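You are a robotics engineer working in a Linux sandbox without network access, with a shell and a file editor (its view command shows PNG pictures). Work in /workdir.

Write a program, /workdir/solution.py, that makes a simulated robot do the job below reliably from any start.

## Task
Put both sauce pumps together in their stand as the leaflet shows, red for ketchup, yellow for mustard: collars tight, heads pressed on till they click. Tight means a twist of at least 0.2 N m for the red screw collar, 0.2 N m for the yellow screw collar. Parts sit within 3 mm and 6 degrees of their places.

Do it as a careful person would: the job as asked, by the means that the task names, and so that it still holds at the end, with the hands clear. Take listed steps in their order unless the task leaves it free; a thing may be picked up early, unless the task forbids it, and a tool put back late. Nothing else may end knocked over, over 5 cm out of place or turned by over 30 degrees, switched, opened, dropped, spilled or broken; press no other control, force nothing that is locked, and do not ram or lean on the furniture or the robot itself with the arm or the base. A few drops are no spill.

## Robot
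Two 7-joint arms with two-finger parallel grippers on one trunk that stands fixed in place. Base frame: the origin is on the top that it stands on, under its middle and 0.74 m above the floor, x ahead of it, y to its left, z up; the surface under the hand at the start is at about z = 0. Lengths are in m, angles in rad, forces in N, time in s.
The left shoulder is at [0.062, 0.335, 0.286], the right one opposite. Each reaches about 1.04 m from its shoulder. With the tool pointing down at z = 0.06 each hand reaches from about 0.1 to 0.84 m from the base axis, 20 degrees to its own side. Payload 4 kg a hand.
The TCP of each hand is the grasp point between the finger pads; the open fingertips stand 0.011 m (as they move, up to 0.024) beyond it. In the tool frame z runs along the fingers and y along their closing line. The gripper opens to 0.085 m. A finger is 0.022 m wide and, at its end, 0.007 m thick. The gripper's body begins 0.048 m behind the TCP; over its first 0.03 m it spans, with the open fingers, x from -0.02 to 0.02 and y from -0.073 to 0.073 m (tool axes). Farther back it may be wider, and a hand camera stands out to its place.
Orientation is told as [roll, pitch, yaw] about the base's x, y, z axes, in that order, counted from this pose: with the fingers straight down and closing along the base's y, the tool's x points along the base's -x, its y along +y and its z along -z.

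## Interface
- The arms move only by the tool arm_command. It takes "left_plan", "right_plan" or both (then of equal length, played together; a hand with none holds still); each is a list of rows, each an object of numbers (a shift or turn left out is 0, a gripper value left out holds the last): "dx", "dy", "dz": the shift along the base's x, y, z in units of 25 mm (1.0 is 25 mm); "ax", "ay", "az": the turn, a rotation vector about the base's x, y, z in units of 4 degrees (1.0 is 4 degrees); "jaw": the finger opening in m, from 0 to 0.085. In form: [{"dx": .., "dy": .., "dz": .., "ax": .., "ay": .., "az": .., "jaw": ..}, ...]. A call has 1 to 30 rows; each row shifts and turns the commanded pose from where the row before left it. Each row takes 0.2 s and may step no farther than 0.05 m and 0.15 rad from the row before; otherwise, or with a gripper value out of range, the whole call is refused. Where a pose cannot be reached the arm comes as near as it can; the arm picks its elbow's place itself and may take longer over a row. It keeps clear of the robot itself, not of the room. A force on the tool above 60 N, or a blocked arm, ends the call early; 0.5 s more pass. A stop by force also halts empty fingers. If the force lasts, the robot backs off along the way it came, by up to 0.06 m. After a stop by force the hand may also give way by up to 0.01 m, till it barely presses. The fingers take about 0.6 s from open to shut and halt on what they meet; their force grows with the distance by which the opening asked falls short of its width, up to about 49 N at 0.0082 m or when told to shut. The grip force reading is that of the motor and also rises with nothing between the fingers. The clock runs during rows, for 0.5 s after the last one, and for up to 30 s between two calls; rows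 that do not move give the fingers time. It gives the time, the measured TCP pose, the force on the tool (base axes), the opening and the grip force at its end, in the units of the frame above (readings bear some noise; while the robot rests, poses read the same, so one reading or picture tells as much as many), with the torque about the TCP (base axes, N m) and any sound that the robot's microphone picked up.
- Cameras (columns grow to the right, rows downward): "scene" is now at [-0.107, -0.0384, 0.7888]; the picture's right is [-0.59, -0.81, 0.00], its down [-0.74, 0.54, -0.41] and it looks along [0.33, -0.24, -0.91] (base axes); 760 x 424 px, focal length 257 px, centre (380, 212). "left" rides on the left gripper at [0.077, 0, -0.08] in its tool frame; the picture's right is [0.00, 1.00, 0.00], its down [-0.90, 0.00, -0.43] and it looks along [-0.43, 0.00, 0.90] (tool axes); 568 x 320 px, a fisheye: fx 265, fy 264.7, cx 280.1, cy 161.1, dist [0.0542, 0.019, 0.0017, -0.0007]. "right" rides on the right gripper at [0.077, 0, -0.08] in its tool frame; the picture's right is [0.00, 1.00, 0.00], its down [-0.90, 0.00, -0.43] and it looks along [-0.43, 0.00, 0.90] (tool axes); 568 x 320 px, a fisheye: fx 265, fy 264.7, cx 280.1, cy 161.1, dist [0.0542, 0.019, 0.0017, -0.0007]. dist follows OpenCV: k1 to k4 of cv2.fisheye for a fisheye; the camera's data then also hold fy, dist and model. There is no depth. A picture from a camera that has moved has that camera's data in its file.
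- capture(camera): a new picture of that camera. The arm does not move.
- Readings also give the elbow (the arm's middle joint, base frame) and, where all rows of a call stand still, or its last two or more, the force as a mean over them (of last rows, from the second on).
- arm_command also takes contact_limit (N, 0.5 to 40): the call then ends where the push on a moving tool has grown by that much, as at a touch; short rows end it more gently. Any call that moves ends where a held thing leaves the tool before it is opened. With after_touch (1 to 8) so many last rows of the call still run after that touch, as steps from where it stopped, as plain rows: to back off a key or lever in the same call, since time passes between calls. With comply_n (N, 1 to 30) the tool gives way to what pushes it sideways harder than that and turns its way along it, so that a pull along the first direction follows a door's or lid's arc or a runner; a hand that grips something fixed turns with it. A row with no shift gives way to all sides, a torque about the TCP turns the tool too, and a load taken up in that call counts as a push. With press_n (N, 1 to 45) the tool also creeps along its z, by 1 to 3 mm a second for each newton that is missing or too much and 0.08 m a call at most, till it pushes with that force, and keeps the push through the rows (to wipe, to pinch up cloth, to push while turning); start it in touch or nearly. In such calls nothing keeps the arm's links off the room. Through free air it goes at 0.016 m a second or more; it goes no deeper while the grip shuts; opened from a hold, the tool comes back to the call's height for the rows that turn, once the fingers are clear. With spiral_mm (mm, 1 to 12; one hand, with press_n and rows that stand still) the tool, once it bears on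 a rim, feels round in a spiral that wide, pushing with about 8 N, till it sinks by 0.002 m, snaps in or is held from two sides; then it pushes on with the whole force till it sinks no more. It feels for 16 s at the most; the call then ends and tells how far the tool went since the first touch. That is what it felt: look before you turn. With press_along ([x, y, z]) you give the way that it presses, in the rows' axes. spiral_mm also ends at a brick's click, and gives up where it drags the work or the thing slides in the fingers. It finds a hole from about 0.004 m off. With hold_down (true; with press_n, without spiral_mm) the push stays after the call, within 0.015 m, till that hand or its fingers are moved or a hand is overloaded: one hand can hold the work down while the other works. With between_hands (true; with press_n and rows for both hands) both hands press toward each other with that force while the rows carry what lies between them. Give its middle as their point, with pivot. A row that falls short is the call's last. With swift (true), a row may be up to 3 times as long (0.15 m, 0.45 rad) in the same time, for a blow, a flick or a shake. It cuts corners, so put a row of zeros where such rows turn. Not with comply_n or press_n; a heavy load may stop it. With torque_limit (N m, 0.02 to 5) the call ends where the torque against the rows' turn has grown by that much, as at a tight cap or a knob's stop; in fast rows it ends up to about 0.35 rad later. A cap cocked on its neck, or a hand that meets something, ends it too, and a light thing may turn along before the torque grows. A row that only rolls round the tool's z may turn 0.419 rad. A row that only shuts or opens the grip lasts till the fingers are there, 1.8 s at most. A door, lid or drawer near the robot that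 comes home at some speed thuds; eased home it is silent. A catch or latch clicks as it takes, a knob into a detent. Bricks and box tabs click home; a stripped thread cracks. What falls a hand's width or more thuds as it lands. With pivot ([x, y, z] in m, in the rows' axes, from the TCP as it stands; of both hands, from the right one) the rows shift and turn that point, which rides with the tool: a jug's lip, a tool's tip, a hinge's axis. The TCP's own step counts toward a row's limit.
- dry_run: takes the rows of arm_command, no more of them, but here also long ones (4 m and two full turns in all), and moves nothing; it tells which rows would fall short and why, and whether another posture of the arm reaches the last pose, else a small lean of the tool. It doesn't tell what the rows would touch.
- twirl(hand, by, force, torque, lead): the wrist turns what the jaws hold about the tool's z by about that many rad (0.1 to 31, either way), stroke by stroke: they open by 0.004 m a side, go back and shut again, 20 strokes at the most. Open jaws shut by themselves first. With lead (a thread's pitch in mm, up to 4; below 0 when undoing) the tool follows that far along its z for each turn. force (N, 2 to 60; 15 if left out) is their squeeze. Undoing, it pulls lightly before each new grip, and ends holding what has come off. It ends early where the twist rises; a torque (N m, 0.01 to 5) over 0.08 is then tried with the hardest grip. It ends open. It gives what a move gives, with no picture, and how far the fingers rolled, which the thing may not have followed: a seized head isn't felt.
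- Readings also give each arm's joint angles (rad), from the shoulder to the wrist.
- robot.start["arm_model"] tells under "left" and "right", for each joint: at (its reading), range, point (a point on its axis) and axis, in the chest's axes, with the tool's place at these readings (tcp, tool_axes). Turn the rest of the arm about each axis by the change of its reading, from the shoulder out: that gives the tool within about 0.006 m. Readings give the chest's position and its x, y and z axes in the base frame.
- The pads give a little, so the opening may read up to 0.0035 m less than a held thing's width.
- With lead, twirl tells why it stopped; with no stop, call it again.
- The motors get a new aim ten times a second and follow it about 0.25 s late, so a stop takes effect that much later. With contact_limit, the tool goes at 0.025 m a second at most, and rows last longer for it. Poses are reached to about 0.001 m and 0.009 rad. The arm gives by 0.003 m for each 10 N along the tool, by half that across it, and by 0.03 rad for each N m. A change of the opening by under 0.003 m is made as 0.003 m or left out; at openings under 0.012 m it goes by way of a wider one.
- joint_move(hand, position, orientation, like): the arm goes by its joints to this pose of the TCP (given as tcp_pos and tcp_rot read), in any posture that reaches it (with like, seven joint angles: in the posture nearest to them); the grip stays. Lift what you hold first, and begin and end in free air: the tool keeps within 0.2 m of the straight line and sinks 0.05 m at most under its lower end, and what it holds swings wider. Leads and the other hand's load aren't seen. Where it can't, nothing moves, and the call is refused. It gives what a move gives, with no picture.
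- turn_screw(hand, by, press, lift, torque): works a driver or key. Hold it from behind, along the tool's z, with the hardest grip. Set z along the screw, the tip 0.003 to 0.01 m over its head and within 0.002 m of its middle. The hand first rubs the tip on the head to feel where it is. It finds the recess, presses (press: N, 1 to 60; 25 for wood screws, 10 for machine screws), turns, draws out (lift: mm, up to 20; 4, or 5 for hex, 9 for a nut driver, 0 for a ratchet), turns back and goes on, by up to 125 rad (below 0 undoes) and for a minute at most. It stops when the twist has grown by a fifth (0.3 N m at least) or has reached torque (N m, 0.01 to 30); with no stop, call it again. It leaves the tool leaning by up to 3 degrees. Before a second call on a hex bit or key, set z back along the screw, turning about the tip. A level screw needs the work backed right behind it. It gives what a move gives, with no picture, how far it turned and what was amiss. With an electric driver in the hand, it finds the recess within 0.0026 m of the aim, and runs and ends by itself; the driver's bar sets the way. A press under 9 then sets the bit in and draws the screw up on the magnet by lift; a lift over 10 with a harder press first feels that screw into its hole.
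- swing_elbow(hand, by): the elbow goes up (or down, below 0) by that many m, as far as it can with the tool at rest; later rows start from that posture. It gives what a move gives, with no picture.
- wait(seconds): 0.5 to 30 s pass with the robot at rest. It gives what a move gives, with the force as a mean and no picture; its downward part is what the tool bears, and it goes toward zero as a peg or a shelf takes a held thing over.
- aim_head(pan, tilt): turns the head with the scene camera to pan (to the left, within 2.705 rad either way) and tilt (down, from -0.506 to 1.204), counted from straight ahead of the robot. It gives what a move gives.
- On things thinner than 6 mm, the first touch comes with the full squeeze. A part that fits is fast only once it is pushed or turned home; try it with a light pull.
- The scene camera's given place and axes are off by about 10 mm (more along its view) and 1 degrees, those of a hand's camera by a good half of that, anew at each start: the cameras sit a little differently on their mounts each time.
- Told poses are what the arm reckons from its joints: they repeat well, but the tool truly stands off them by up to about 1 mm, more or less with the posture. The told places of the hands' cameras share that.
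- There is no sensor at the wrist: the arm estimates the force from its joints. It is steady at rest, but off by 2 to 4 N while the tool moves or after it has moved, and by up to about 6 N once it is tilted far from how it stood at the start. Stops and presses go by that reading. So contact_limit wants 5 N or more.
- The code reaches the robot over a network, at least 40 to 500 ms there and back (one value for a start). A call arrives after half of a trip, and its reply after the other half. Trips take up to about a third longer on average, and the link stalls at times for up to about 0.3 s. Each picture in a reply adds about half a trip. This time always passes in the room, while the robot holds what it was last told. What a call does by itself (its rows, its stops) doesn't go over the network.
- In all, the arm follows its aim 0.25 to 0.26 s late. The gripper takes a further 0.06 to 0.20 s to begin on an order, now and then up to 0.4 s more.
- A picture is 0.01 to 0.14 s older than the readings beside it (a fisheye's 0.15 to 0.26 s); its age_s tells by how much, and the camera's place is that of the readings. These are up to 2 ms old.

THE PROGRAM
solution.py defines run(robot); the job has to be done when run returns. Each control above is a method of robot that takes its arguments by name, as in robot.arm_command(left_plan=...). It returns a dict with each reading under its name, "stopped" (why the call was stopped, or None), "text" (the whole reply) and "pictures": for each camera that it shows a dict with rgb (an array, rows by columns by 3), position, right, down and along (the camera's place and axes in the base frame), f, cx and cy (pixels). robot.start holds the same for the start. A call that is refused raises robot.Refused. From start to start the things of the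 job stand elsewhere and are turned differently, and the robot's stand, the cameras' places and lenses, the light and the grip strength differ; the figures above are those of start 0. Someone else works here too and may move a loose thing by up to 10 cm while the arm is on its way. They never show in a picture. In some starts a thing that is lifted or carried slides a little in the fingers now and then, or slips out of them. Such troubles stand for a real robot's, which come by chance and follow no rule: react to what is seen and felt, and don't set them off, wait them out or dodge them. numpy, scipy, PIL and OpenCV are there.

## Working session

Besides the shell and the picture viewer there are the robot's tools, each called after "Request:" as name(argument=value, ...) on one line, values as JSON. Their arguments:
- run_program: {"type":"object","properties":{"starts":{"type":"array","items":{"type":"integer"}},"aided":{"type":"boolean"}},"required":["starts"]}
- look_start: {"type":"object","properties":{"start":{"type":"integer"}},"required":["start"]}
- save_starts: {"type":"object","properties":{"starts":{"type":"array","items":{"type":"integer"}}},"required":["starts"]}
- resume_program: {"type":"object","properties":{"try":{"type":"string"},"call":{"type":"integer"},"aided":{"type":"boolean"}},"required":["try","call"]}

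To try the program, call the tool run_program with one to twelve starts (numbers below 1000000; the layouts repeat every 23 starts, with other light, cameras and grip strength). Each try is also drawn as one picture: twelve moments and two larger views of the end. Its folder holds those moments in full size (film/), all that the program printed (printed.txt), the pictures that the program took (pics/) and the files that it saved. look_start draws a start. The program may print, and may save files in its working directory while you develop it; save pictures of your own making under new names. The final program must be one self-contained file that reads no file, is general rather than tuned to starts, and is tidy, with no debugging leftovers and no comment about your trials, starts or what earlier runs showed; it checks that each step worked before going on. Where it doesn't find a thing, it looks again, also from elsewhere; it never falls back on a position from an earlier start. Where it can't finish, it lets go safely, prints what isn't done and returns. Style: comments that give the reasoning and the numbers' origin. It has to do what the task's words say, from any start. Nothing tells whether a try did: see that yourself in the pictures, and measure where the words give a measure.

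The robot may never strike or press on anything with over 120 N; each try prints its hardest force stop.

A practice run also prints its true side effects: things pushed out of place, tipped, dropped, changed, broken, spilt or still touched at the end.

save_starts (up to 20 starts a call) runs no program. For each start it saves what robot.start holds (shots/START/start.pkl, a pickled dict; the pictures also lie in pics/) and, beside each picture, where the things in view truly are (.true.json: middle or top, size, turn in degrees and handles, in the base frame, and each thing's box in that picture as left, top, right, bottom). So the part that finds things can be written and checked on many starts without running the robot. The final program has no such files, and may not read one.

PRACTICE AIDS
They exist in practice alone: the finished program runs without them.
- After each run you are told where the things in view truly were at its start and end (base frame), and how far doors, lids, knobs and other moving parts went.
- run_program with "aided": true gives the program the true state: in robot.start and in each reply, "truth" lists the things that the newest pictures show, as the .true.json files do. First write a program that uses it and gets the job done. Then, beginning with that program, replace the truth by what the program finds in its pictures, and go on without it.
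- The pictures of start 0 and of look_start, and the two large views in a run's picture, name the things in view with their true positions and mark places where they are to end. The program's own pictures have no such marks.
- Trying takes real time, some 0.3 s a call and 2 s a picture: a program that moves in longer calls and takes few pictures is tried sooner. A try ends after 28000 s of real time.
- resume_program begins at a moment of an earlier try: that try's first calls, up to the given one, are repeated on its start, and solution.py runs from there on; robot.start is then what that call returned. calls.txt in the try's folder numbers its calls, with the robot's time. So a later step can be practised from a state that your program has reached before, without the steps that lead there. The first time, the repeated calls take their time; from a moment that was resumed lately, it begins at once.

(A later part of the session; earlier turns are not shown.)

```bash
cd /workdir && cat src/00_head.py src/40_arm.py src/60_hand.py
```

```text
"""Assemble two sauce pumps in their stand."""
import contextlib
import copy
import functools
import itertools

import cv2
import numpy as np
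from scipy import ndimage
from scipy.spatial import Delaunay, cKDTree
from scipy.spatial.distance import cdist
from scipy.spatial.transform import Rotation

MM = 1e-3
DEG = np.pi / 180
EX, EY, EZ = np.eye(3)
TOOL_DOWN = np.diag([-1.0, 1.0, -1.0])  # the tool's axes at roll = pitch = yaw = 0
HANDS = ("left", "right")


# ---------------------------------------------------------------- small maths

def unit(v):
    v = np.asarray(v, float)
    return v / (np.linalg.norm(v, axis=-1, keepdims=True) + 1e-12)


def turn(vector):
    return Rotation.from_rotvec(vector).as_matrix()


def turn_vector(matrix):
    return Rotation.from_matrix(matrix).as_rotvec()


def turn_onto(a, b):
    """The smallest rotation that takes direction a to direction b."""
    axis = np.cross(a, b)
    if np.linalg.norm(axis) < 1e-9:
        axis = np.cross(a, [0.6, 0.8, 0.0] if abs(a[2]) > 0.5 else EZ)
    return turn(unit(axis) * np.arccos(np.clip(unit(a) @ unit(b), -1, 1)))


def roll_pitch_yaw(R):
    """Angles about the base's x, y and z; the roll makes up for whatever yaw is taken at a right-angled pitch."""
    yaw = np.arctan2(R[1, 0], R[0, 0])
    R = turn(-yaw * EZ) @ R
    return [float(np.arctan2(-R[1, 2], R[1, 1])), float(np.arctan2(-R[2, 0], R[0, 0])), float(yaw)]


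def orthonormal(matrix):
    u, _, vt = np.linalg.svd(matrix)
    return u @ vt


class Pose:
    """A rigid placement: origin p and axes (the columns of R)."""

    def __init__(self, p=(0, 0, 0), R=None):
        self.p = np.array(p, float)
        self.R = np.eye(3) if R is None else np.array(R, float)

    @staticmethod
    def flat(x, y, z=0.0, yaw=0.0):
        return Pose((x, y, z), turn(EZ * yaw))

    def __call__(self, points):
        return np.asarray(points, float) @ self.R.T + self.p

    def __matmul__(self, other):
        return Pose(self(other.p), self.R @ other.R)

    def local(self, points):
        return (np.asarray(points, float) - self.p) @ self.R

    def inverse(self):
        return Pose(-self.p @ self.R, self.R.T)

    def shifted(self, by):
        return Pose(self.p + by, self.R)

    def turned(self, vector, about=None):
        about = self.p if about is None else about
        R = turn(vector)
        return Pose(about + R @ (self.p - about), R @ self.R)

    def towards(self, other, share):
        R = turn(share * turn_vector(other.R @ self.R.T)) @ self.R
        return Pose(self.p + share * (other.p - self.p), R)

    def apart(self, other):
        """Distance and angle to another pose."""
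        return np.linalg.norm(other.p - self.p), np.linalg.norm(turn_vector(other.R @ self.R.T))

    @property
    def axis(self):
        return self.R[:, 2]

    @property
    def tilt(self):
        return np.arccos(np.clip(self.R[2, 2], -1, 1))

    @property
    def lies(self):
        return abs(self.R[2, 2]) < 0.5

    @property
    def yaw(self):
        return np.arctan2(self.R[1, 0] - self.R[0, 1], self.R[0, 0] + self.R[1, 1])



# ---------------------------------------------------------------- the arm's kinematics and bulk

OPEN = 0.085
CAMERA = Pose((0.077, 0, -0.08), orthonormal(np.transpose([[0, 1, 0], [-0.9, 0, -0.43], [-0.43, 0, 0.9]])))
UPPER_ARM_AND_FOREARM = 0.735  # shoulder to wrist, from the arm model
WRIST_TO_TCP = 0.31
WRIST = np.array([(0, 0, -WRIST_TO_TCP * share, 0.05) for share in (0.75, 0.88, 1)])  # its spheres, in the tool frame
LIMIT_MARGIN = 0.15  # nearer a joint limit the robot swings its elbow to escape it


def fingertip(gap):
    """How far the tips stand beyond the TCP. The fingers ride on 57.5 mm links: 11 mm open, 24 mm shut."""
    return 0.0112 + np.sqrt(0.0575 ** 2 - (gap / 2 - 0.0057) ** 2) - 0.044


@functools.lru_cache(maxsize=None)
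def gripper_balls(gap_mm):
    """The gripper with its cameras as spheres: rows of x, y, z, radius in the tool frame."""
    y, tip = gap_mm / 2, fingertip(gap_mm * MM) / MM
    knuckle, driver = (y + 25, tip - 52), (52 + 0.12 * gap_mm, -70 - 0.2 * gap_mm)
    links = [((-7, 0, 7), (y + 4, tip - 4), (y + 4, tip - 35), 4),  # pad
             ((-4, 4), (y + 9, tip - 11), (y + 10, tip - 35), 5),  # its backing
             ((-6, 6), (y + 10, tip - 45), knuckle, 9),
             ((-5, 5), knuckle, driver, 10),
             ((-12, 12), (y + 11, tip - 52), (15, -82), 8)]
    balls = [(x, side * along[0], along[1], radius)
             for xs, a, b, radius in links for x in xs for side in (-1, 1)
             for along in np.linspace(a, b, int(np.hypot(*np.subtract(a, b)) / radius / 1.3) + 2)]
    balls += [(0, side * 18, -73, 26) for side in (-1, 1)]  # palm
    balls += [(0, 0, z, 41) for z in (-105, -130, -160, -190)]
    balls += [(85, 0, -97, 30), (55, 0, -115, 25)]  # the hand camera and its bracket
    balls += [(55, y, -165, 26) for y in (-28, 0, 28)]  # the wrist's own camera housing
    return np.array(balls) * MM


def gripper(gap):
    return gripper_balls(round(min(gap, OPEN) / MM))


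class Arm:
    """Kinematics from the model that the robot tells at the start. All calls take batches of postures."""

    def __init__(self, start, name):
        model = start["arm_model"][name]
        chest = Pose(start["chest position"], orthonormal(np.transpose(start["chest axes"])))
        self.zero = np.array(model["at"])
        self.low, self.high = np.transpose(model["range"]) + [[LIMIT_MARGIN], [-LIMIT_MARGIN]]
        self.points, self.axes = chest(model["point"]), unit(model["axis"]) @ chest.R.T
        self.tool = chest @ Pose(model["tcp"], orthonormal(np.transpose(model["tool_axes"])))
        self.shoulder = np.append(self.points[0, :2], self.points[1, 2])
        # Random postures, looked up by where they put the wrist and the tool, seed the solver.
        library = np.random.default_rng(0).uniform(self.low, self.high, (120000, 7))
        p, R, joints, _ = self.forward(library)
        usable = (joints[:, 3, 2] > joints[:, [1, 5], 2].mean(1)) & (R[:, 2, 2] < 0.4) & (p[:, 2] < 0.6)
        self.library = library[usable]
        self.index = cKDTree(self._key(p[usable], R[usable]))

    @staticmethod
    def _key(p, R):
        return np.hstack([p - WRIST_TO_TCP * R[:, :, 2], 0.25 * R[:, :, 2], 0.08 * R[:, :, 0]])

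    def forward(self, q):
        """The TCP's position and axes, and a point on each joint with the joint's axis."""
        q = np.atleast_2d(q) - self.zero
        R, shift = np.tile(np.eye(3), (len(q), 1, 1)), np.zeros((len(q), 3))
        points, axes = np.empty((2, len(q), 7, 3))
        for i, (point, axis) in enumerate(zip(self.points, self.axes)):
            points[:, i], axes[:, i] = R @ point + shift, R @ axis
            cross, angle = np.cross(np.eye(3), axis), q[:, i, None, None]
            R = R @ (np.eye(3) + np.sin(angle) * cross + (1 - np.cos(angle)) * (cross @ cross))
            shift = points[:, i] - R @ point
        return R @ self.tool.p + shift, R @ self.tool.R, points, axes

    def pose(self, q):
        p, R, _, _ = self.forward(q)
        return Pose(p[0], R[0])

    def link_balls(self, q):
        """Spheres along the links from the shoulder to the gripper, as (postures, spheres, 4)."""
        _, _, joints, _ = self.forward(q)
        centres = [joints[:, a] + share * (joints[:, b] - joints[:, a])
                   for a, b, n in ((1, 3, 9), (3, 5, 7), (5, 6, 4)) for share in np.arange(n) / n]
        radii = np.repeat([0.065, 0.055, 0.05], [10, 7, 3])  # the joints' housings bulge sideways
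        return np.dstack([np.stack(centres, 1), np.tile(radii, (len(joints), 1))])

    def solve(self, p, R, q, rounds, near=None):
        """Damped least squares. With `near`, the spare freedom lifts the elbow and stays near that posture."""
        for k in range(rounds + 1):
            p1, R1, points, axes = self.forward(q)
            error = np.hstack([p - p1, 0.3 * turn_vector(R @ R1.transpose(0, 2, 1))])
            if k == rounds:
                return q, np.linalg.norm(error, axis=1)
            jacobian = np.dstack([np.cross(axes, p1[:, None] - points), 0.3 * axes])
            inverse = jacobian @ np.linalg.inv(jacobian.transpose(0, 2, 1) @ jacobian + 1e-4 * np.eye(6))
            step = (inverse @ error[..., None])[..., 0]
            if near is not None and k < rounds - 5:
                wish = 0.1 * (near - q).clip(-1, 1)
                wish[:, :3] += 4 * np.cross(axes[:, :3], points[:, 3:4] - points[:, :3])[..., 2]
                wish += 2 * ((self.low + 0.25 - q).clip(0) - (q - self.high + 0.25).clip(0))
                step += wish - (inverse @ (jacobian.transpose(0, 2, 1) @ wish[..., None]))[..., 0]
            step *= np.minimum(1, 0.4 / np.abs(step).max(1).clip(1e-9))[:, None]
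            q = (q + step).clip(self.low, self.high)

    def spans(self, pose):
        """A quick test that rules out poses beyond the arm's length."""
        return np.linalg.norm(pose.p - WRIST_TO_TCP * pose.axis - self.shoulder) < UPPER_ARM_AND_FOREARM - 0.003

    def postures(self, poses, near, seeds=10):
        """For each pose its postures as (cost, joint angles), the best first."""
        if not poses:
            return []
        p, R = np.array([pose.p for pose in poses]), np.array([pose.R for pose in poses])
        q = self.library[self.index.query(self._key(p, R), seeds)[1]]
        q[:, 0] = near
        q, error = self.solve(p.repeat(seeds, 0), R.repeat(seeds, 0), q.reshape(-1, 7), 24, near)
        _, _, joints, _ = self.forward(q)
        # The cost is about the seconds of travel, with more for a low elbow and for cramped joints.
        reach = unit(joints[:, 5] - self.shoulder)
        elbow = joints[:, 3] - self.shoulder
        sideways = 1 - unit(elbow - reach * (elbow * reach).sum(1)[:, None])[:, 2]
        cramped = (0.2 - np.minimum(q - self.low, self.high - q)).clip(0).sum(1)
        cost = 2 * np.abs(q - near).max(1) + 0.5 * np.abs(q - near).sum(1) + 6 * sideways + 20 * cramped
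        cost[error > 3e-4] = np.inf
        found = []
        for costs, angles in zip(cost.reshape(-1, seeds), q.reshape(-1, seeds, 7)):
            found.append([])
            for i in np.argsort(costs)[:np.isfinite(costs).sum()]:
                if all(np.abs(angles[i] - other).max() > 0.3 for _, other in found[-1]):
                    found[-1].append((costs[i], angles[i]))
        return found

    def follow(self, q, poses):
        """The postures that straight rows through these poses lead to; None where they would fall short."""
        path = [q]
        for pose in poses:
            start = self.pose(path[-1])
            n = int(np.dot(start.apart(pose), (1 / 0.02, 1 / 0.1))) + 1
            for between in (start.towards(pose, (k + 1) / n) for k in range(n)):
                q, error = self.solve(between.p[None], between.R[None], path[-1][None], 3)
                if error[0] > 1e-3 or np.abs(q[0] - path[-1]).max() > 0.35:
                    return None
                path.append(q[0])


# ---------------------------------------------------------------- moving

TRAVEL_ROOM = 0.02  # kept round the arm and its load on free moves
BLIND_HEIGHT = 0.28  # the leaflet's easel, the tallest thing on the counter, is 0.265 m high


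class Trouble(Exception):
    """Something didn't go as planned; the caller looks again and tries anew."""


def row(start, end):
    """The row of arm_command that leads from one pose to another."""
    step = np.r_[(end.p - start.p) / 0.025, turn_vector(end.R @ start.R.T) / (4 * DEG)]
    return dict(zip(("dx", "dy", "dz", "ax", "ay", "az"), step.tolist()))


class Cell:
    """The robot and what it knows of its surroundings."""

    def __init__(self, robot):
        self.robot, self.readings, self.heard = robot, robot.start, ""
        self.things = []
        self.floor = BLIND_HEIGHT  # nothing goes lower till the counter has been surveyed
        self.hands = [Hand(self, name) for name in HANDS]
        self.setbacks, self.rng = 0, np.random.default_rng(0)

    def waver(self, n):
        """Random costs that grow with the setbacks in a step, so that what has failed is tried another way."""
        return self.rng.uniform(0, min(3 * self.setbacks, 12), n)

    def call(self, name, **arguments):
        try:
            reply = getattr(self.robot, name)(**arguments)
        except self.robot.Refused as refusal:
            raise Trouble(f"{name} was refused: {refusal}") from None
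        if "left_tcp_pos" in reply:
            self.readings = reply
        self.heard += str(reply.get("heard", ""))
        return reply

    def photograph(self, camera):
        self.call("wait", seconds=0.6)  # the arm settles, and a fisheye's picture is up to 0.26 s old
        bulk = []
        for hand in self.hands:
            bulk += [placed(gripper(hand.gap), hand.pose),
                     hand.arm.link_balls(hand.joints)[0, :None if hand.camera is not camera else -4],
                     [[*hand.arm.shoulder[:2], z, 0.048] for z in np.arange(0.04, 0.3, 0.03)]]
        return View(self.call("capture", camera=camera.name)["pictures"][camera.name], camera, np.vstack(bulk))


class Hand:
    """One arm with its gripper and camera."""

    def __init__(self, cell, name):
        self.cell, self.name, self.arm = cell, name, Arm(cell.readings, name)
        self.camera = Camera(name)
        self.aim = self.pose  # rows count from the commanded pose, which is not told
        self.load, self.hold, self.width = None, None, 0.0  # the thing in the fingers, its pose in the tool frame
        self.parked = False
        self.base = Thing(Kind("base", [cylinder(96, 0, 340)]), Pose(self.arm.shoulder * [1, 1, 0]))

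    # ---- readings

    def read(self, key):
        return np.array(self.cell.readings[f"{self.name}_{key}"])

    @property
    def pose(self):
        return Pose(self.read("tcp_pos"), Rotation.from_euler("xyz", self.read("tcp_rot")).as_matrix() @ TOOL_DOWN)

    @property
    def joints(self):
        return self.read("joint angles")

    @property
    def gap(self):
        return float(self.read("finger_gap").clip(0, OPEN))

    @property
    def other(self):
        return self.cell.hands[self.cell.hands[0] is self]

    def remoteness(self, point):
        """How ill this hand suits for looking at a point, in metres; an arm that is out already is nearer."""
        return np.linalg.norm(self.arm.shoulder - point) + 0.15 * self.parked

    def look(self):
        return self.cell.photograph(self.camera)

    # ---- room

    def bulk(self, q):
        """The arm in this posture as an obstacle for the other one."""
        p, _, joints, _ = self.arm.forward(q)
        knots = np.vstack([joints[0, [1, 3, 5]], p]) / MM
        return Thing(Kind("arm", [rod(width, a - 30 * unit(b - a), b + 30 * unit(b - a))
                                  for width, a, b in zip((140, 130, 220), knots, knots[1:])]))

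    def obstacles(self):
        return [MAST, self.other.base, self.other.bulk(self.other.joints), *self.cell.things]

    def tool_balls(self):
        """The gripper and its load as spheres in the tool frame."""
        return np.vstack([gripper(self.gap), *([self.load.at(self.hold).balls] if self.load else [])])

    @property
    def sag(self):
        """How far the gripper or its load reaches below the TCP."""
        return -(self.tool_balls() @ np.r_[self.pose.R[2], -1]).min()

    def room(self, q, balls, obstacles, floor=None):
        """For each posture the room round the links and round these spheres, which ride with the tool."""
        p, R, joints, _ = self.arm.forward(q)
        links, tool = self.arm.link_balls(q)[:, 3:], carried(balls, p, R)
        floor = self.cell.floor if floor is None else floor
        room = clearance(np.hstack([links[:, 9:], tool]), [self.base, *obstacles], floor)
        room = np.minimum(room, clearance(links[:, :9], obstacles))
        shoulder, upper_arm = joints[:, 1:2], joints[:, 3:4] - joints[:, 1:2]
        offset = tool[..., :3] - shoulder
        share = ((offset * upper_arm).sum(-1) / (upper_arm ** 2).sum(-1)).clip(0, 1)
        to_upper_arm = np.linalg.norm(offset - share[..., None] * upper_arm, axis=-1) - tool[..., 3] - 0.07
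        return np.minimum(room, to_upper_arm.min(1))

    # ---- free moves, by the joints

    def route(self, goal):
        """Postures that lead to the goal along clear straight lines in joint space: direct, or by a detour."""
        start, balls, obstacles = self.joints, self.tool_balls(), self.obstacles()
        ends = np.array([start, goal])
        ends_p, ends_room = self.arm.forward(ends)[0], self.room(ends, balls, obstacles)

        def clear(a, b):
            path = np.linspace(a, b, int(np.abs(b - a).max() / 0.03) + 2)
            # An end that is tight itself asks for less, but the room has to grow away from it.
            away = np.linalg.norm(self.arm.forward(path)[0][:, None] - ends_p, axis=2)
            needed = np.minimum((ends_room - 0.003 + 0.1 * away).min(1), TRAVEL_ROOM)
            return (self.room(path, balls, obstacles) >= needed).all()

        def shifted(q, by):
            pose = self.arm.pose(q)
            return self.arm.solve(pose.p[None] + by, pose.R[None], q[None], 6)[0][0]

        def detours():
            yield []
            for away in (*np.outer((0.05, 0.1, 0.18, 0.28), EZ), (0.12, 0, 0.1), (0.25, 0, 0.1)):
                a, b = shifted(start, away), shifted(goal, away)
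                yield from ([a], [b], [shifted((start + goal) / 2, away)], [a, b])
            # Two trees of clear ways grow from the ends till they meet.
            rng, trees = self.cell.rng, ([[start]], [[goal]])
            for k in range(5000):
                mine, theirs = trees[k % 2], trees[1 - k % 2]
                aim = start + rng.random() * (goal - start) + rng.normal(0, rng.uniform(0.3, 1), 7)
                aim = aim.clip(self.arm.low, self.arm.high)
                way = min(mine, key=lambda way: np.linalg.norm(way[-1] - aim))
                q = way[-1] + (aim - way[-1]) * min(1, rng.uniform(0.1, 0.7) / np.abs(aim - way[-1]).max())
                if clear(way[-1], q):
                    mine.append(way + [q])
                    rest = min(theirs, key=lambda way: np.linalg.norm(way[-1] - q))
                    if clear(q, rest[-1]):
                        yield (way + [q] + rest[::-1])[::-1 if k % 2 else 1][1:-1]

        for vias in detours():
            knots = [start, *vias, goal]
            if all(clear(a, b) for a, b in zip(knots, knots[1:])):
                for k in range(len(knots) - 2, 0, -1):
                    if clear(knots[k - 1], knots[k + 1]):
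                        del knots[k]
                return [q for a, b in zip(knots, knots[1:]) for q in self._legs(a, b)]
        raise Trouble(f"no clear way for the {self.name} arm")

    def _legs(self, a, b):
        """Split a line till joint_move has no reason to leave it: it wants 0.2 m of bow and 0.05 m of sag at most."""
        p = self.arm.forward(np.linspace(a, b, 11))[0]
        bow = np.linalg.norm(p - np.linspace(p[0], p[-1], 11), axis=1).max()
        if bow < 0.14 and p[:, 2].min() > p[[0, -1], 2].min() - 0.03:
            return [b]
        return self._legs(a, (a + b) / 2) + self._legs((a + b) / 2, b)

    def travel(self, goal, pose=None):
        """Go to a posture; `pose` is the exact pose that it stands for."""
        legs, splits = self.route(goal), 0
        self.parked = False
        while legs:
            aim = pose if pose is not None and len(legs) == 1 else self.arm.pose(legs[0])
            try:
                reply = self.cell.call("joint_move", hand=self.name, position=aim.p.tolist(), like=legs[0].tolist(),
                                       orientation=roll_pitch_yaw(aim.R @ TOOL_DOWN))
            except Trouble:  # the robot finds no way of its own for so long a leg
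                if splits == 3:
                    self.cell.setbacks += 1
                    raise
                legs, splits = [(self.joints + legs[0]) / 2, *legs], splits + 1
                continue
            self.aim = self.pose if reply["stopped"] else aim
            self.check_load()
            if reply["stopped"]:
                raise Trouble(f"the {self.name} arm was stopped: {reply['stopped']}")
            del legs[0]

    def best_of(self, poses, extra_costs):
        """Of these poses the one that is cheapest to reach with room round it, as (posture, pose)."""
        extra_costs = extra_costs + self.cell.waver(len(poses))
        spanned = [i for i, pose in enumerate(poses) if self.arm.spans(pose)]
        options = [(cost + extra_costs[i], i, q)
                   for i, found in zip(spanned, self.arm.postures([poses[i] for i in spanned], self.joints, 6))
                   for cost, q in found]
        balls, obstacles = self.tool_balls(), self.obstacles()
        for _, i, q in sorted(options, key=lambda option: option[0]):
            if self.room(q[None], balls, obstacles)[0] >= TRAVEL_ROOM:
                return q, poses[i]
        raise Trouble(f"the {self.name} arm reaches none of the poses")

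    def parking(self):
        """A posture high up and turned out to the arm's own side, with the elbow back, out of the other arm's way."""
        if self.parked:
            return self.joints
        heading = np.sign(self.arm.shoulder[1]) * 55 * DEG
        spot = self.arm.shoulder + turn(heading * EZ) @ [0.42, 0, 0.16]
        poses = [Pose(spot, turn(heading * EZ) @ turn(-lean * EY) @ turn(yaw * EZ) @ TOOL_DOWN)
                 for lean in (0, 30 * DEG) for yaw in np.arange(8) * 45 * DEG]
        costs, postures = map(np.array, zip(*itertools.chain(*self.arm.postures(poses, self.joints, 6))))
        elbows = self.arm.forward(postures)[2][:, 3]
        return postures[np.argmin(costs + 20 * elbows[:, 0])]

    def park(self):
        if not self.parked:
            self.travel(self.parking())
            self.parked = True

    # ---- straight moves and the fingers

    def rows(self, rows, **guard):
        reply = self.cell.call("arm_command", **{f"{self.name}_plan": rows}, **guard)
        self.check_load()
        return reply

    def dropped(self):
        return self.gap < max(self.width - 0.004, self.width / 2)

    def check_load(self):
        if self.load and self.dropped():
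            raise Trouble(f"the {self.load} slipped out of the fingers")

    def glide(self, pose, speed=0.1, jaw=None, **guard):
        """A straight move. Returns whether it got to its end; a stop that no guard asked for is trouble."""
        start = self.aim
        far, angle = start.apart(pose)
        n = min(int(max(far / (0.2 * speed), angle / 0.1)) + 1, 30)  # a row lasts 0.2 s
        rows = [row(start, start.towards(pose, 1 / n))] * n
        self.aim = pose
        stopped = self.rows(rows + ([] if jaw is None else [{"jaw": float(jaw)}]), **guard)["stopped"]
        if stopped:  # a touch leaves the command on the line, as far along as the tool got; other stops, at the tool
            share = (self.pose.p - start.p) @ (pose.p - start.p) / max(far, MM) ** 2
            self.aim = start.towards(pose, share) if "row's line" in stopped else self.pose
            if not guard:
                raise Trouble(f"the {self.name} arm was stopped: {stopped}")
        return not stopped

    def push(self, force, rows=({},) * 3, **feeling):
        """Creep straight down till the tool pushes with this force; keep it up through the rows, unless stopped."""
        for k in range(0, len(rows), 30):
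            if self.rows(list(rows[k:k + 30]), press_n=force, press_along=[0, 0, -1], **feeling)["stopped"]:
                break
        self.aim = self.pose

    def line_up(self, point, play=0.0):
        """Sideways, till the tool is within `play` of the upright line through a point."""
        way = (point - self.pose.p) * [1, 1, 0]
        if np.linalg.norm(way) > play + 0.0006:
            self.glide(self.aim.shifted(way - play * unit(way)), 0.01)

    def settle(self, pose):
        """Go to a pose and make up for what the arm falls short by: its aims lie on a 1 mm grid, and its joints stick.

        Later moves count from where the tool then is, so they keep the correction.
        """
        self.glide(pose, 0.03)
        far, angle = pose.apart(self.pose)
        if far > 0.003 or angle > 1.5 * DEG:  # a stop has left the command elsewhere than reckoned
            self.aim = self.pose
            self.glide(pose, 0.03)
        for _ in range(2):
            error = pose.p - self.pose.p
            if np.hypot(*error[:2]) > 0.0006:
                self.glide(self.aim.shifted(0.8 * error * [1, 1, 0]))
        self.aim = Pose(self.pose.p, self.aim.R)

    def jaw(self, gap):
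        if gap == 0 or abs(gap - self.gap) > 0.002:
            self.rows([{"jaw": float(min(gap, OPEN))}])


def camera_pose(target, direction, distance, roll=0.0):
    """The tool pose whose camera looks at the target along `direction`. At roll 0 it rides on the far side."""
    level = unit(direction * [1, 1, 0])
    down = turn(roll * direction) @ unit(np.cross(direction, np.cross(-level - EZ, direction)))
    return Pose(target - distance * direction, np.transpose([np.cross(down, direction), down, direction])) \
        @ CAMERA.inverse()


def slant(heading, off_vertical):
    """A direction that points down, leaning toward a heading."""
    return turn(heading * EZ) @ [np.sin(off_vertical), 0, -np.cos(off_vertical)]
```

```bash
cd /workdir && cat src/80_job.py | head -330
```

```text
# ---------------------------------------------------------------- the job

# The leaflet's steps, in its order: each part with its host, the height of the host's mouth, and what else a Place
# takes. The pushes stay well under the 40 N that the fingers hold along their pads.
STEPS = {JAR: (STAND, 60.3, dict(depth=54.3, lean=45)),
         LID: (JAR, 100, dict(depth=6, lean=30, push=20)),
         BARREL: (LID, 25, dict(depth=111, drop=20)),
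         BALL: (BARREL, 113, dict(depth=60, drop=68, lean=60)),
         SPRING: (BARREL, 113, dict(depth=58, drop=46)),
         PLUNGER: (BARREL, 113, dict(depth=18, push=22)),
         COLLAR: (PLUNGER, 66, dict(depth=38, skirt=18, lean=30)),
         HEAD: (PLUNGER, 66, dict(depth=12, lean=15, push=27))}
TOUCH = 7  # N: a moving arm's force reading is off by up to 4
RUB = 16  # N: more than a piston or a head rubs with, and too little to tip it in the fingers if it bears on a rim
DRAG = 12  # N: far above a jar's weight even if the reading is 6 too high, as it may be with a leaning tool
PITCH = 3  # mm; a collar goes down two turns
TWIST = 0.35  # N m: the 0.2 asked for, and room for the error of a torque that is reckoned from the joints
GRIPPED = np.r_[0.8 * MM, 0.8 * MM, 0.3 * MM, 0.6 * DEG, 0.7 * DEG, 2 * DEG]  # how far a part sits off, in tool axes
SLID = np.r_[5 * MM, 0.8 * MM, 6 * MM, 1 * DEG, 4 * DEG, 8 * DEG]
STEM_TOP = 175  # mm over the counter: the sum of the heights above, less the depths
OVER_PUMPS = 0.21  # a finished pump is 0.193 m high
ATTEMPTS = 8


def entered(off, place):
    """Whether a part that is so far off its place has at least passed the mouth."""
    return np.hypot(*off.p[:2]) < 0.006 and off.p[2] < place.depth - 0.003 and off.tilt < 12 * DEG


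def seated(off):
    """Whether it sits in its place: one that doesn't stands high, aslant or far aside."""
    return np.hypot(*off.p[:2]) < 0.004 and off.p[2] < 0.0025 and off.tilt < 5 * DEG


class Job:
    def __init__(self, robot):
        self.cell = Cell(robot)
        self.counter = Counter(self.cell)
        self.stand = None
        self.pumps = self.counter.pumps
        self.finished = {sauce: [] for sauce in SAUCES}  # the kinds whose steps are done
        self.clicked = set()  # the heads that were heard to snap on
        self.doubted = {}  # where things were when a picture failed to show them, during this step
        self.surprising = set()  # the parts that a close picture has placed elsewhere, during this step

    @property
    def built(self):
        return [self.stand, *(part for pump in self.pumps.values() for part in pump.values())]

    @property
    def loose(self):
        return [thing for thing in self.counter.movable() if thing.kind in STEPS]

    def place_of(self, kind, sauce):
        host, height, fitting = STEPS[kind]
        if kind is JAR:
            return Place(self.stand, (BAY_X[sauce], 0, height), **fitting)
        yaw = self.stand.pose.yaw if kind is HEAD else None  # the spouts point to the labels' side
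        return Place(self.pumps[sauce][host], (0, 0, height), **fitting, yaw=yaw)

    def final_place(self, kind, sauce):
        """A pump's play in its bay and its plunger's lean add up to over 3 mm, so a head is set by the stand itself."""
        if kind is HEAD:
            return Place(self.stand, (BAY_X[sauce], 0, STEM_TOP), **STEPS[HEAD][2])
        return self.place_of(kind, sauce)

    def places_aside(self, part, drop=0):
        """Places to put a part down. A ball would roll and a barrel topple, so they go to the boards or lie down."""
        places, rest = [], part.kind.rests[part.kind is BARREL]
        if part.kind in (BARREL, BALL):
            spot, depth = (SOCKET, 30) if part.kind is BARREL else (TEE, 0)
            places = [Place(board, mouth, depth) for board, mouth in on_boards(spot, self.cell.things)]
            places = [place for place in places if overlap(part.at(place.pose), self.loose) < -0.003]
        if part.kind is BALL or places and not part.pose.lies:
            return places
        hands = [hand for hand in self.cell.hands if hand.load is part] or self.cell.hands
        spots = {tuple(spot) for hand in hands for spot in self.counter.free_spots(part, self.stand.pose.p, hand)}
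        yaws = np.arange(0, 360 / max(part.kind.symmetry, 1), 45) if part.kind.symmetry or rest.lies else [0]
        return places + [Place(Thing(part.kind, Pose.flat(*spot, yaw * DEG)), (0, 0, 0), 0, drop=drop, rest=rest)
                         for spot in sorted(spots) for yaw in yaws]

    # ---- taking a part

    def watch(self, part, view):
        """Make sure that the part is where it was, and that nothing near it has been moved."""
        near = [thing for thing in self.counter.movable() if 0 < np.linalg.norm(thing.middle - part.middle) < 0.2]
        strays = self.counter.strays(near, [view]) + ([] if self.counter.review(part, [view]) else [part])
        # What has been looked for and found again in the same place just doesn't show from here.
        strays = [thing for thing in strays
                  if thing not in self.doubted or np.linalg.norm(self.doubted[thing] - thing.middle) > 0.004]
        for thing in strays:
            self.doubted[thing] = thing.middle
            self.counter.lose(thing)
        if strays:
            raise Trouble(f"the {' and the '.join(map(str, strays))} is not where it was")

    def come_down(self, visit, look):
        """Bring the open fingers round a part. `look` refits the part to a picture, at each of three heights."""
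        hand, part = visit.hand, visit.part
        hand.other.park()
        hand.jaw(OPEN)
        hand.travel(visit.posture, visit.top)
        planned, relative = part.at(part.pose), part.pose.inverse() @ visit.tool
        top = visit.top.p[2] - visit.tool.p[2]
        # The fingers stay wide open, out of the picture, till they near the part's top or anything else.
        over = part.skin[:, 2].max() + 0.015 - visit.tool.p[2] - (gripper(OPEN) @ np.r_[visit.tool.R[2], -1]).min()
        narrowing = np.vstack([gripper(gap) for gap in np.linspace(OPEN, visit.opening, 4)])
        while over < top and clearance(placed(narrowing, visit.tool.shifted(over * EZ)), self.cell.things) < 0.012:
            over += 0.005

        def tool(rise):
            look(part, hand.look())
            if np.linalg.norm(part.middle - planned.middle) > 0.005 or part.pose.apart(planned.pose)[1] > 8 * DEG:
                if part in self.surprising:  # single pictures disagree about it, so it needs a look from all round
                    self.counter.lose(part)
                self.surprising ^= {part}
                raise Trouble(f"the {part} lies otherwise than it seemed from afar")
            return (part.pose @ relative).shifted(rise * EZ + (rise > 0) * visit.entry * [1, 1, 0])

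        if over < top - 0.025:
            hand.glide(tool(over))
        hand.glide(tool(min(over, top)), jaw=visit.opening)
        for offset in [visit.entry] * bool(visit.entry.any()) + [0]:
            goal = (part.pose @ relative).shifted(offset)
            if not hand.glide(goal, 0.025, contact_limit=8) and hand.pose.apart(goal)[0] > 0.002:
                raise Trouble(f"the fingers met something on their way to the {part}")
        hand.settle(tool(0))

    def take(self, visit):
        hand, part = visit.hand, visit.part
        part.pose = visit.tool @ visit.grip.tool.inverse()  # of its equivalent poses, the one that the grip means
        self.come_down(visit, self.watch)
        hand.jaw(0)
        self.counter.touched.add(part)
        if abs(hand.gap - visit.grip.width) > min(0.003, visit.grip.width / 2):
            hand.jaw(max(visit.opening, hand.gap + LETTING_GO))
            self.counter.lose(part)
            raise Trouble(f"the fingers did not close on the {part} as they should")
        self.cell.things.remove(part)
        hold = hand.pose.inverse() @ part.pose
        centred = -(hold @ visit.grip.tool).p[1] * EY  # the fingers have pushed it to their middle
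        hand.load, hand.hold, hand.width = part, hold.shifted(centred), hand.gap
        hand.glide(hand.aim.shifted(0.02 * EZ), 0.04)
        hand.glide(hand.aim.shifted((visit.top.p[2] - hand.aim.p[2]) * EZ))
        self.review_load(hand, hand.look())

    def review_load(self, hand, view):
        """Fit the part in the fingers; unless it is clearly seen to have slid, it is taken to sit firm."""
        tool, part = hand.pose, hand.load
        if part.kind in (BALL, SPRING):  # between the pads too little of them shows
            return
        pads, held = tool @ Pose((fingertip(hand.gap) - 0.008) * EZ), tool @ hand.hold

        def fitted(pose, slack, reaches, handicap):
            thing = part.at(pose)
            fit([([thing], slack, pads)], [view], self.cell.things, reaches)
            share, n = support(thing, [view], self.cell.things, 0.0015)  # so near, a camera's own error shows
            return share * n / (n + 10) - handicap * (1 + 25 / (n + 1)), thing.pose

        def slid(swing, slide):
            """A looser fit always finds more edges, so it has to win by a margin."""
            start = held.turned(swing * DEG * tool.R[:, 1], pads.p).shifted(-slide * MM * EZ)
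            return fitted(start, SLID, (12, 8, 5, 3, 2, 1.5), 0.1)

        options = [(0.2, held), fitted(held, GRIPPED, (6, 4, 2.5, 1.5, 1.5), 0)]
        if options[-1][0] < 0.8:
            options += [slid(swing, slide) for slide in (0, 6) for swing in (0, -8, 8)]
        if max(option[0] for option in options) < 0.5:
            options += [slid(swing, 0) for swing in (-26, -17, 17, 26)]
        hand.hold = tool.inverse() @ max(options, key=lambda option: option[0])[1]

    # ---- leaving a part

    def sight(self, host, views, *parts):
        """Copies of a host and of what is built with it, moved as one body to where these pictures show them.

        Working relative to these, the errors of arm and camera drop out. The `parts` may hide some of them.
        The stand is large enough to be sighted alone, and only it never shifts.
        """
        in_pump = host in self.built and host is not self.stand
        body = [thing for thing in self.built if thing not in parts] if in_pump else [host]
        copies = {thing: thing.at(thing.pose) for thing in body}
        if host in self.cell.things:
            others = [*parts, *self.counter.others(*parts, *body)]
            fit([(list(copies.values()), spread(1.2, 0.4, 0.1, 0.3))], views, others, (5, 3, 2, 1.5))
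        return copies

    def sight_host(self, host, views, *parts):
        """Where the host is in these pictures. It has some play in its own seat, and a plunger may lean."""
        copies = self.sight(host, views, *parts)
        if host in self.cell.things:
            others = [*parts, *(copies.get(thing, thing) for thing in self.counter.others(host, *parts))]
            play = spread(0.6, 0.1, 1 if host.kind is PLUNGER else 0.1, 0.4)
            fit([([copies[host]], play, Pose(copies[host].pose.p))], views, others, (4, 2.5, 1.5, 1.5))
        return copies[host]

    def leave(self, visit):
        """Carry the part to its place, put it in and let go."""
        hand, place, part = visit.hand, visit.place, visit.hand.load
        hand.travel(visit.posture, visit.top)
        seen, mouth = copy.copy(place), max(place.depth, visit.drop)

        def tool(rise):
            pose = seen.pose_near(visit.tool @ hand.hold, part.kind)
            return pose.shifted(rise * EZ + (rise > 0) * seen.aside) @ hand.hold.inverse()

        for attempt in range(4):
            for rise in (0.025, 0.008)[attempt > 0:]:
                hand.glide(tool(mouth + rise))
                view = hand.look()
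                self.review_load(hand, view)
                seen.host = self.sight_host(place.host, [view], part.at(hand.pose @ hand.hold))
            # A part that is let fall is let go at the height where the fingers have room, however it sits in them.
            goal = tool(0).shifted((visit.tool.p[2] - tool(0).p[2]) * EZ) if visit.drop else tool(0)
            if place.host.kind in (STAND, JAR) and place.depth:
                went_in = self.tip_in(hand, goal, place)
            else:
                hand.settle(tool(mouth + 0.005))
                went_in = self.lower(hand, goal, seen, visit.drop, spiral=4 + 1.5 * attempt)
            if went_in:
                break
        else:
            raise Trouble(f"the {part} does not go into its place")
        hand.load, part.pose = None, place.pose_near(hand.pose @ hand.hold, part.kind)
        self.cell.things.append(part)
        hand.jaw(visit.opening)
        self.rise(hand, visit)

    def lower(self, hand, goal, place, drop, spiral):
        """Down to the goal, and slowest at the mouth, since a stop acts 0.25 s late. Returns whether the part is in."""
        aim = goal.shifted(-(0 if drop else MM) * EZ)
        inside = aim.shifted(max(place.depth - drop - 0.003, 0) * EZ + place.aside)
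        if hand.glide(inside, 0.004, contact_limit=TOUCH) and inside.p[2] > aim.p[2]:
            hand.glide(aim, 0.01, contact_limit=TOUCH)

        def caught():
            """A loose part has to be home by now; a push fit only has to be past the mouth."""
            return hand.pose.p[2] - goal.p[2] > (place.depth - 0.0035 if place.push else 0.0025)

        if not place.depth:  # a part that hangs askew touches the counter early, and then settles by itself
            return hand.pose.p[2] - goal.p[2] < 0.012
        if place.push and caught():
            hand.push(RUB)
        for _ in range(0 if hand.load.kind is BALL else 2):  # a collar meets two rims
            height = hand.pose.p[2]
            if caught():
                hand.push(RUB if place.push else TOUCH + 3, spiral_mm=spiral)
                hand.line_up(goal.p, 0.0012)  # the spiral drags the part aside within its play
            if height - hand.pose.p[2] < 0.002:
                break
        if caught():
            return False
        if place.push:
            hand.push(place.push)
            hand.line_up(goal.p)
        return True

    def tip_in(self, hand, goal, place):
        """A jar has 1.2 mm of play in its bay, a lid 0.5 mm on its jar, and both swing in the fingers on a rim.

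        So one corner goes in first, well clear of the walls, and these then guide it. Returns whether it is in.
        """
        part, foot = goal @ hand.hold, hand.load.kind.solids[0]
        side, end = np.copysign(1, (hand.arm.shoulder - part.p) @ part.R[:, :2])  # the tool tips toward its shoulder
        corner = part((side * foot.a, end * foot.b, place.depth))

        def tool(across, along, down, roll, pitch):
            """Shifted toward the corner's two walls, in mm, and tipped about that corner, in degrees."""
            tipped = goal.shifted(place.depth * EZ).turned(part.R @ [-end * pitch, side * roll, 0] * DEG, corner)
            return tipped.shifted(part.R @ [side * across, end * along, -down] * MM)

        hand.settle(tool(-3, -3, -5, 6, 3))  # the other corners are then 6 mm higher
        stages = [(-3, 2, 3.5, 6, 3), (-3, 1.5, 4, 6, 0), (2, 1.5, 4, 6, 0), (1.5, 1.5, 4.5, 0, 0),
                  (0.5, 0.5, min(place.depth / MM, 12), 0, 0)]
        way = [(tool(-3, -3, 3.5, 6, 3), 0.004, TOUCH), *((tool(*stage), 0.01, RUB) for stage in stages),
               (goal, 0.025, RUB)]
        for pose, speed, limit in way:
            if not hand.glide(pose, speed, contact_limit=limit):
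                break
        if not place.push:
            return hand.pose.p[2] - goal.p[2] < place.depth / 2  # from there it slides home by its own weight
        if hand.pose.apart(goal)[1] > 2 * DEG:
            return False
        hand.push(place.push)
        return hand.pose.p[2] - goal.p[2] < 0.001  # with one rib on the rim, a lid's middle is 3 mm high

    def rise(self, hand, visit):
        hand.glide(hand.aim.shifted(0.015 * EZ), 0.03)
        hand.glide(hand.aim.shifted(max(visit.top.p[2] - hand.aim.p[2], 0) * EZ))

    def inspect(self, hand, part, place, count=2):
        """Look at a part from several sides. Returns its pose relative to its place; None if it isn't seen there."""
        hand.jaw(OPEN)
        views = self.counter.look_round(hand, part.pose(part.kind.height * EZ), count, 0.2, (45, 30), [hand.look()])
        copies = self.sight(place.host, views, part)
        error = copies[place.host].pose @ place.host.pose.inverse()
        others = [copies.get(thing, thing) for thing in self.counter.others(part)]
        play = spread(0.8 if part.kind is PLUNGER else 1.5, 3, 3, 4)  # a piston stays in its bore, however it leans
        starts = [Pose()]
        if part.kind is LID:  # it may rest on the jar's rim with one of its ribs
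            starts += [Pose(0.003 * EZ, turn(way * lean * DEG)) for lean in (3.3 * EX, 7 * EY) for way in (-1, 1)]
        options = [part.at(error @ part.pose @ start) for start in starts]
        for option in options:
            fit([([option], play, Pose(option.pose.p))], views, others, (8, 5, 3, 2, 1.5))
        shares = [support(option, views, others)[0] - 0.02 * (k > 0) for k, option in enumerate(options)]
        return (error @ place.pose).inverse() @ options[np.argmax(shares)].pose if max(shares) >= FOUND else None

    def check_bore(self, hand, part, barrel):
        """Make sure that a ball or a spring is in its barrel; in doubt, with the other camera too."""
        for eye in (hand, hand.other):
            for view in self.counter.look_round(eye, barrel.pose(BARREL.height * EZ), 1, 0.16, (0.1, 3)):
                if shows_in_bore(part.kind, self.sight_host(barrel, [view]), view):
                    return
        self.counter.lose(part)
        raise Trouble(f"the {part} is not in the barrel")

    # ---- the steps

    def move(self, part, places, depth=0):
        """Bring a part to one of the places, or a step nearer to that. Returns the last visit if it got there."""
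        planner = Planner(self.cell, part, self.loose)
        plan = planner.transfer(places) or not depth and planner.transfer(self.places_aside(part))
        drag = not plan and part.kind is JAR and abs(part.pose.R[2, 0]) > 0.8 and planner.drag(
            lambda shift: self.counter.is_safe(part.middle, shift))
        take, leave = plan or (drag[0] if drag else planner.first_half(), None)
        if not take:
            self.counter.lose(part)  # it may lie otherwise than it seemed
            raise Trouble(f"no hand can move the {part}")
```

```bash
cd /workdir && cat src/80_job.py | tail -n +331
```

```text
        blockers = take.blockers + (leave.blockers if leave else [])
        if blockers and depth < 2:  # of two parts that are in each other's way, one has to be nudged
            self.move(blockers[0], self.places_aside(blockers[0]), depth + 1)
            return None
        if drag:
            self.drag(*drag)
            return None
        self.take(take)
        far, angle = take.hand.hold.apart(take.grip.tool.inverse())
        if not leave:
            self.hand_over(take.hand)
            leave = self.way_to_leave(take.hand.other, self.places_aside(part))
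        elif far > 0.004 or angle > 8 * DEG:
            leave = self.way_to_leave(take.hand, [leave.place])
        self.leave(leave)
        return leave if leave.place in places else None

    def drag(self, visit, way):
        """Slide a part along under the fingertips, which grip it better than the counter does."""
        hand, part = visit.hand, visit.part
        self.come_down(visit, self.watch)
        hand.push(DRAG)
        hand.push(DRAG, list(map(row, way, way[1:])))
        part.pose = hand.pose @ visit.grip.tool.inverse()
        self.counter.lose(part)
        hand.jaw(OPEN)
        self.rise(hand, visit)

    def hand_over(self, giver):
        """Pass the load to the other hand in the air. That rights a part which lies so that no one grip can."""
        taker, part = giver.other, giver.load
        grip, offset, posture, waiting = Planner(self.cell, part, self.loose).meeting(giver)
        giver.travel(posture)
        planned = giver.hold
        self.review_load(giver, giver.look())  # it may have swung on being turned over
        far, angle = planned.apart(giver.hold)
        if far > 0.004 or angle > 8 * DEG:
            raise Trouble(f"the {part} has shifted in the fingers")
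        goal = giver.pose @ giver.hold @ planned.inverse() @ offset
        taker.jaw(grip.width + TAKING[0][0])
        taker.travel(waiting, goal @ Pose(-WAITING * EZ))
        leaving = taker
        try:
            taker.glide(goal @ Pose(-0.05 * EZ))
            if taker.glide(goal, 0.015, contact_limit=8):
                taker.jaw(0)
            if abs(taker.gap - grip.width) > 0.003:
                raise Trouble(f"the other hand did not get hold of the {part}")
            giver.load, leaving = None, giver
            taker.load, taker.hold, taker.width = part, grip.tool.inverse(), taker.gap
        finally:
            leaving.jaw(leaving.gap + TAKING[0][0] * (leaving is giver or leaving.gap < grip.width + 0.003))
            leaving.glide(leaving.aim @ Pose(-WAITING * EZ), 0.06)
        giver.park()
        self.review_load(taker, taker.look())

    def way_to_leave(self, hand, places):
        """A visit that suits the way in which the part now sits in the fingers."""
        planner, grip = Planner(self.cell, hand.load, self.loose), Grip(hand.hold.inverse(), hand.gap, proven=True)
        visit = planner.best_visit(hand, planner.leavings(grip, places), hand.joints)
        if not visit or visit.blockers:
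            raise Trouble(f"the {hand.load} can't be put there as it is held")
        return visit

    def choose(self, kind, sauce):
        """The loose part for a step; of two alike the nearer."""
        for search in (self.counter.search_nearby, self.counter.search_everywhere):
            search()
            parts = [thing for thing in self.loose
                     if thing.kind is kind and (thing.colour == sauce or thing.colour not in SAUCES)]
            if parts:
                return min(parts, key=lambda part: np.linalg.norm(part.middle - self.stand.middle))
        raise Trouble(f"no {kind.name} was found for the {sauce} pump")

    def clear_stand(self):
        """Put aside the parts that lie in the bays, or that the pumps would shut in."""
        pumps = [Thing(PUMP, self.place_of(JAR, sauce).pose) for sauce in SAUCES]
        for part in sorted(self.loose, key=lambda part: -part.kind.height):
            for _ in range(3):
                gap = -overlap(part, pumps)
                if part.kind is JAR or gap > 0.045:
                    break
                if gap > 0.002 and Planner(self.cell, part, self.loose, pumps).can_take():
                    break
                self.move(part, self.places_aside(part), 1)

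    def put_in(self, kind, sauce):
        place = self.place_of(kind, sauce)
        for _ in range(5):
            part = self.choose(kind, sauce)
            if visit := self.move(part, [place]):
                break
        else:
            raise Trouble(f"the {part} did not get to its place")
        if kind in (BALL, SPRING):
            self.check_bore(visit.hand, part, place.host)
        else:
            self.check(visit.hand, part, self.final_place(kind, sauce))
        self.pumps[sauce][kind] = part

    def check(self, hand, part, place):
        """Make sure that a part is in its place, and note how it sits there. If it isn't, it counts as loose."""
        for count in (4,) if part.kind is HEAD else (2, 4):  # in doubt, and at a spout, look from all sides
            off = self.inspect(hand, part, place, count)
            if off and seated(off):
                break
        if off and part.kind in (PLUNGER, HEAD) and entered(off, place):  # these stay as they are left
            part.pose = place.pose @ off
        elif off and seated(off):  # no other part can lean, or has more than about 1.2 mm of play
            part.pose = place.pose @ Pose(off.p.clip(-0.0012, 0.0012) * [1, 1, 0], turn(off.yaw * EZ))
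        else:
            for pump in self.pumps.values():
                if pump.get(part.kind) is part:
                    del pump[part.kind]
            if off:
                part.pose = place.pose @ off
            else:
                self.counter.lose(part)
            raise Trouble(f"the {part} does not sit in its place")

    def best_hand(self, part, visits):
        """The best of these visits to a part that is in place, by either hand."""
        planner = Planner(self.cell, part, self.loose)
        visits = [planner.best_visit(hand, visits, hand.joints) for hand in self.cell.hands]
        visits = [visit for visit in visits if visit and not visit.blockers]
        if not visits:
            raise Trouble(f"no hand reaches the {part} from above")
        return min(visits, key=lambda visit: visit.cost + visit.seconds + 8 * visit.hand.parked)

    def over_pump(self, part):
        """Bring the open fingers, straight from above, round a part that is in place. Returns the visit."""
        planner = Planner(self.cell, part, self.loose)
        # A head swings between the pads when held by its cap; its spout is a lever.
        ways = list(side_grips(HEAD, 7, (16, 22), (11,), (90,), (-52,))) if part.kind is HEAD else grips(part.kind)
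        best = min(grip.cost for grip in ways)
        ways = [grip for grip in ways if grip.cost < best + 0.5]
        visit = self.best_hand(part, [visit for grip in ways for visit in planner.takings(grip)])
        visit.part = part.at(part.pose)

        def look(thing, view):
            thing.pose = self.sight_host(part, [view]).pose

        self.come_down(visit, look)
        return visit

    def tighten(self, sauce):
        collar = self.pumps[sauce][COLLAR]
        visit = self.over_pump(collar)
        hand = visit.hand
        reply = self.cell.call("twirl", hand=hand.name, by=20, lead=PITCH, torque=TWIST)
        hand.aim = hand.pose
        self.rise(hand, visit)
        seat = Place(self.pumps[sauce][LID], (0, 0, 25), 12)
        collar.pose = seat.pose
        off = self.inspect(hand, collar, seat)
        if off and not seated(off):
            collar.pose = seat.pose.shifted(off.p[2] * EZ)
        if "torque asked for" not in str(reply["stopped"]) or not off or not seated(off):
            raise Trouble(f"the {collar} is not tight")

    def press(self, head):
        """Push a head down with the shut fingertips, some 6 N at a time, till it snaps."""
        grip = Grip(Pose((0, 0, HEAD.height + 0.009 + fingertip(0)), TOOL_DOWN), 0)
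        visits = [Visit(head, grip, head.pose @ turned @ grip.tool, 0, 0) for turned in equivalents(Pose(), COLLAR)]
        visit = self.best_hand(head, visits)
        hand = visit.hand
        hand.other.park()
        hand.travel(visit.posture, visit.top)
        hand.jaw(0)
        hand.glide(visit.tool, 0.04)
        rest = hand.read("contact_force")[2]
        for _ in range(20):
            hand.rows([{"dz": -0.08}, {}, {}, {}])
            hand.aim = hand.aim.shifted(-0.002 * EZ)
            if "snap" in self.cell.heard or hand.read("contact_force")[2] - rest > 50:  # the robot stops at 60 N
                break
        self.rise(hand, visit)
        return hand

    def click(self, sauce):
        head, place = self.pumps[sauce][HEAD], self.final_place(HEAD, sauce)
        if "snap" not in self.cell.heard:
            self.check(self.press(head), head, place)
        if "snap" not in self.cell.heard or head.pose.p[2] - place.pose.p[2] > 0.003:
            self.cell.heard = ""
            raise Trouble(f"the {head} has not clicked home")
        self.clicked.add(head)

    def straighten(self, part, place):
        """Bring a plunger or a head into line. It isn't lifted: that would pull the barrel out."""
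        for leeway in (1, 1.2, 1.4, 1.5):  # the widest still keeps within the task's 3 mm and 6 degrees
            off = place.pose_near(part.pose, part.kind).inverse() @ part.pose
            if part.kind is PLUNGER:  # its foot is centred by the bore
                excess, high = Pose(R=off.R), off.p[2] / 0.002
                faults = [high]
            else:  # 1.7 degrees are 2 mm at the spout's tip
                excess, high = Pose(off.p * [1, 1, 0], off.R), 0
                faults = [np.hypot(*(off(point) - point)[:2]) / 0.0016 for point in (0 * EZ, HEAD.middle)]
                faults.append(np.arccos(off.R[1, 1].clip(-1, 1)) / (1.7 * DEG))
            if max(*faults, off.tilt / (3.5 * DEG)) < leeway:
                return
            visit = self.over_pump(part)
            hand, seen = visit.hand, visit.part.pose
            goal = seen @ excess.inverse() @ seen.inverse() @ hand.aim
            hand.jaw(0)
            hand.glide(goal, 0.005, contact_limit=25)
            if high > 0.75:
                hand.push(place.push + 6)
            hand.line_up(goal.p)
            hand.jaw(visit.opening)
            self.rise(hand, visit)
            part.pose = place.pose_near(part.pose, part.kind)
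            self.check(hand, part, place)
        raise Trouble(f"the {part} does not stay in line")

    def step(self, kind, sauce):
        if kind is JAR:
            self.counter.search_nearby()
            self.clear_stand()
        if kind not in self.pumps[sauce]:
            self.put_in(kind, sauce)
        part = self.pumps[sauce][kind]
        if kind is COLLAR:
            self.tighten(sauce)
        if kind is HEAD and part not in self.clicked:
            self.click(sauce)
        if kind in (PLUNGER, HEAD):
            place = self.final_place(kind, sauce)
            self.straighten(part, place)
            part.pose = place.pose_near(part.pose, kind)

    def set_down(self, hand):
        """The last resort: leave the load on a free spot just as it is held, and see afterward how it lies."""
        hand.check_load()
        R = hand.pose.R if hand.pose.axis[2] < -0.7 else TOOL_DOWN  # a level hand can't go down to the counter
        poses = [Pose(spot + (OVER_PUMPS + 0.12) * EZ, turn(yaw * DEG * EZ) @ R)
                 for spot in self.counter.free_spots(hand.load, self.stand.pose.p, hand) for yaw in range(0, 360, 45)]
        with contextlib.suppress(Trouble):
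            hand.travel(*hand.best_of(poses, np.zeros(len(poses))))
        top = hand.aim
        hand.glide(top.shifted((hand.sag - top.p[2]) * EZ), 0.025, contact_limit=TOUCH)
        self.let_go(hand)
        hand.glide(top, 0.06)

    def let_go(self, hand):
        """Open the fingers, without knowing where their load is going to lie."""
        part, hand.load = hand.load, None
        part.pose = hand.pose @ hand.hold
        self.counter.lose(part)
        hand.jaw(hand.gap + LETTING_GO)

    def withdraw(self):
        """After trouble: the hands go up, and put down what they still hold."""
        for hand in self.cell.hands:
            if hand.load and hand.dropped():
                self.let_go(hand)
            rise = OVER_PUMPS + hand.sag - hand.pose.p[2]
            if rise > 0:
                hand.aim = hand.pose
                hand.glide(hand.aim.shifted(rise * EZ), 0.06)
            with contextlib.suppress(Trouble):
                if hand.load:
                    self.leave(self.way_to_leave(hand, self.places_aside(hand.load, drop=8)))
            if hand.load:
                self.set_down(hand)

    def persist(self, name, action, *arguments):
        """Try an action till it works, each time from a safe state and a little differently. Returns whether it did."""
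        self.doubted, self.surprising, self.cell.heard = {}, set(), ""
        for setbacks in range(ATTEMPTS):
            self.cell.setbacks = setbacks
            try:
                self.withdraw()
                action(*arguments)
                return True
            except Trouble as trouble:
                print(f"{name}: {trouble}")
        return False

    def survey(self):
        self.stand = self.counter.survey()

    def stand_clear(self):
        for hand in self.cell.hands:
            hand.park()

    def run(self):
        """Each step for both pumps. One that fails gets a second turn, since the other may have cleared its way."""
        if not self.persist("survey", self.survey):
            return
        for number, kind in enumerate(STEPS):
            for sauce in 2 * SAUCES:
                if len(self.finished[sauce]) == number and self.persist(f"{sauce} {kind.name}", self.step, kind, sauce):
                    self.finished[sauce].append(kind)
        self.persist("standing clear", self.stand_clear)


def run(robot):
    job = Job(robot)
    job.run()
    for sauce, finished in job.finished.items():
        missing = [kind.name for kind in STEPS if kind not in finished]
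        print(f"{sauce} pump: " + (f"not done: {', '.join(missing)}" if missing else "done"))
```

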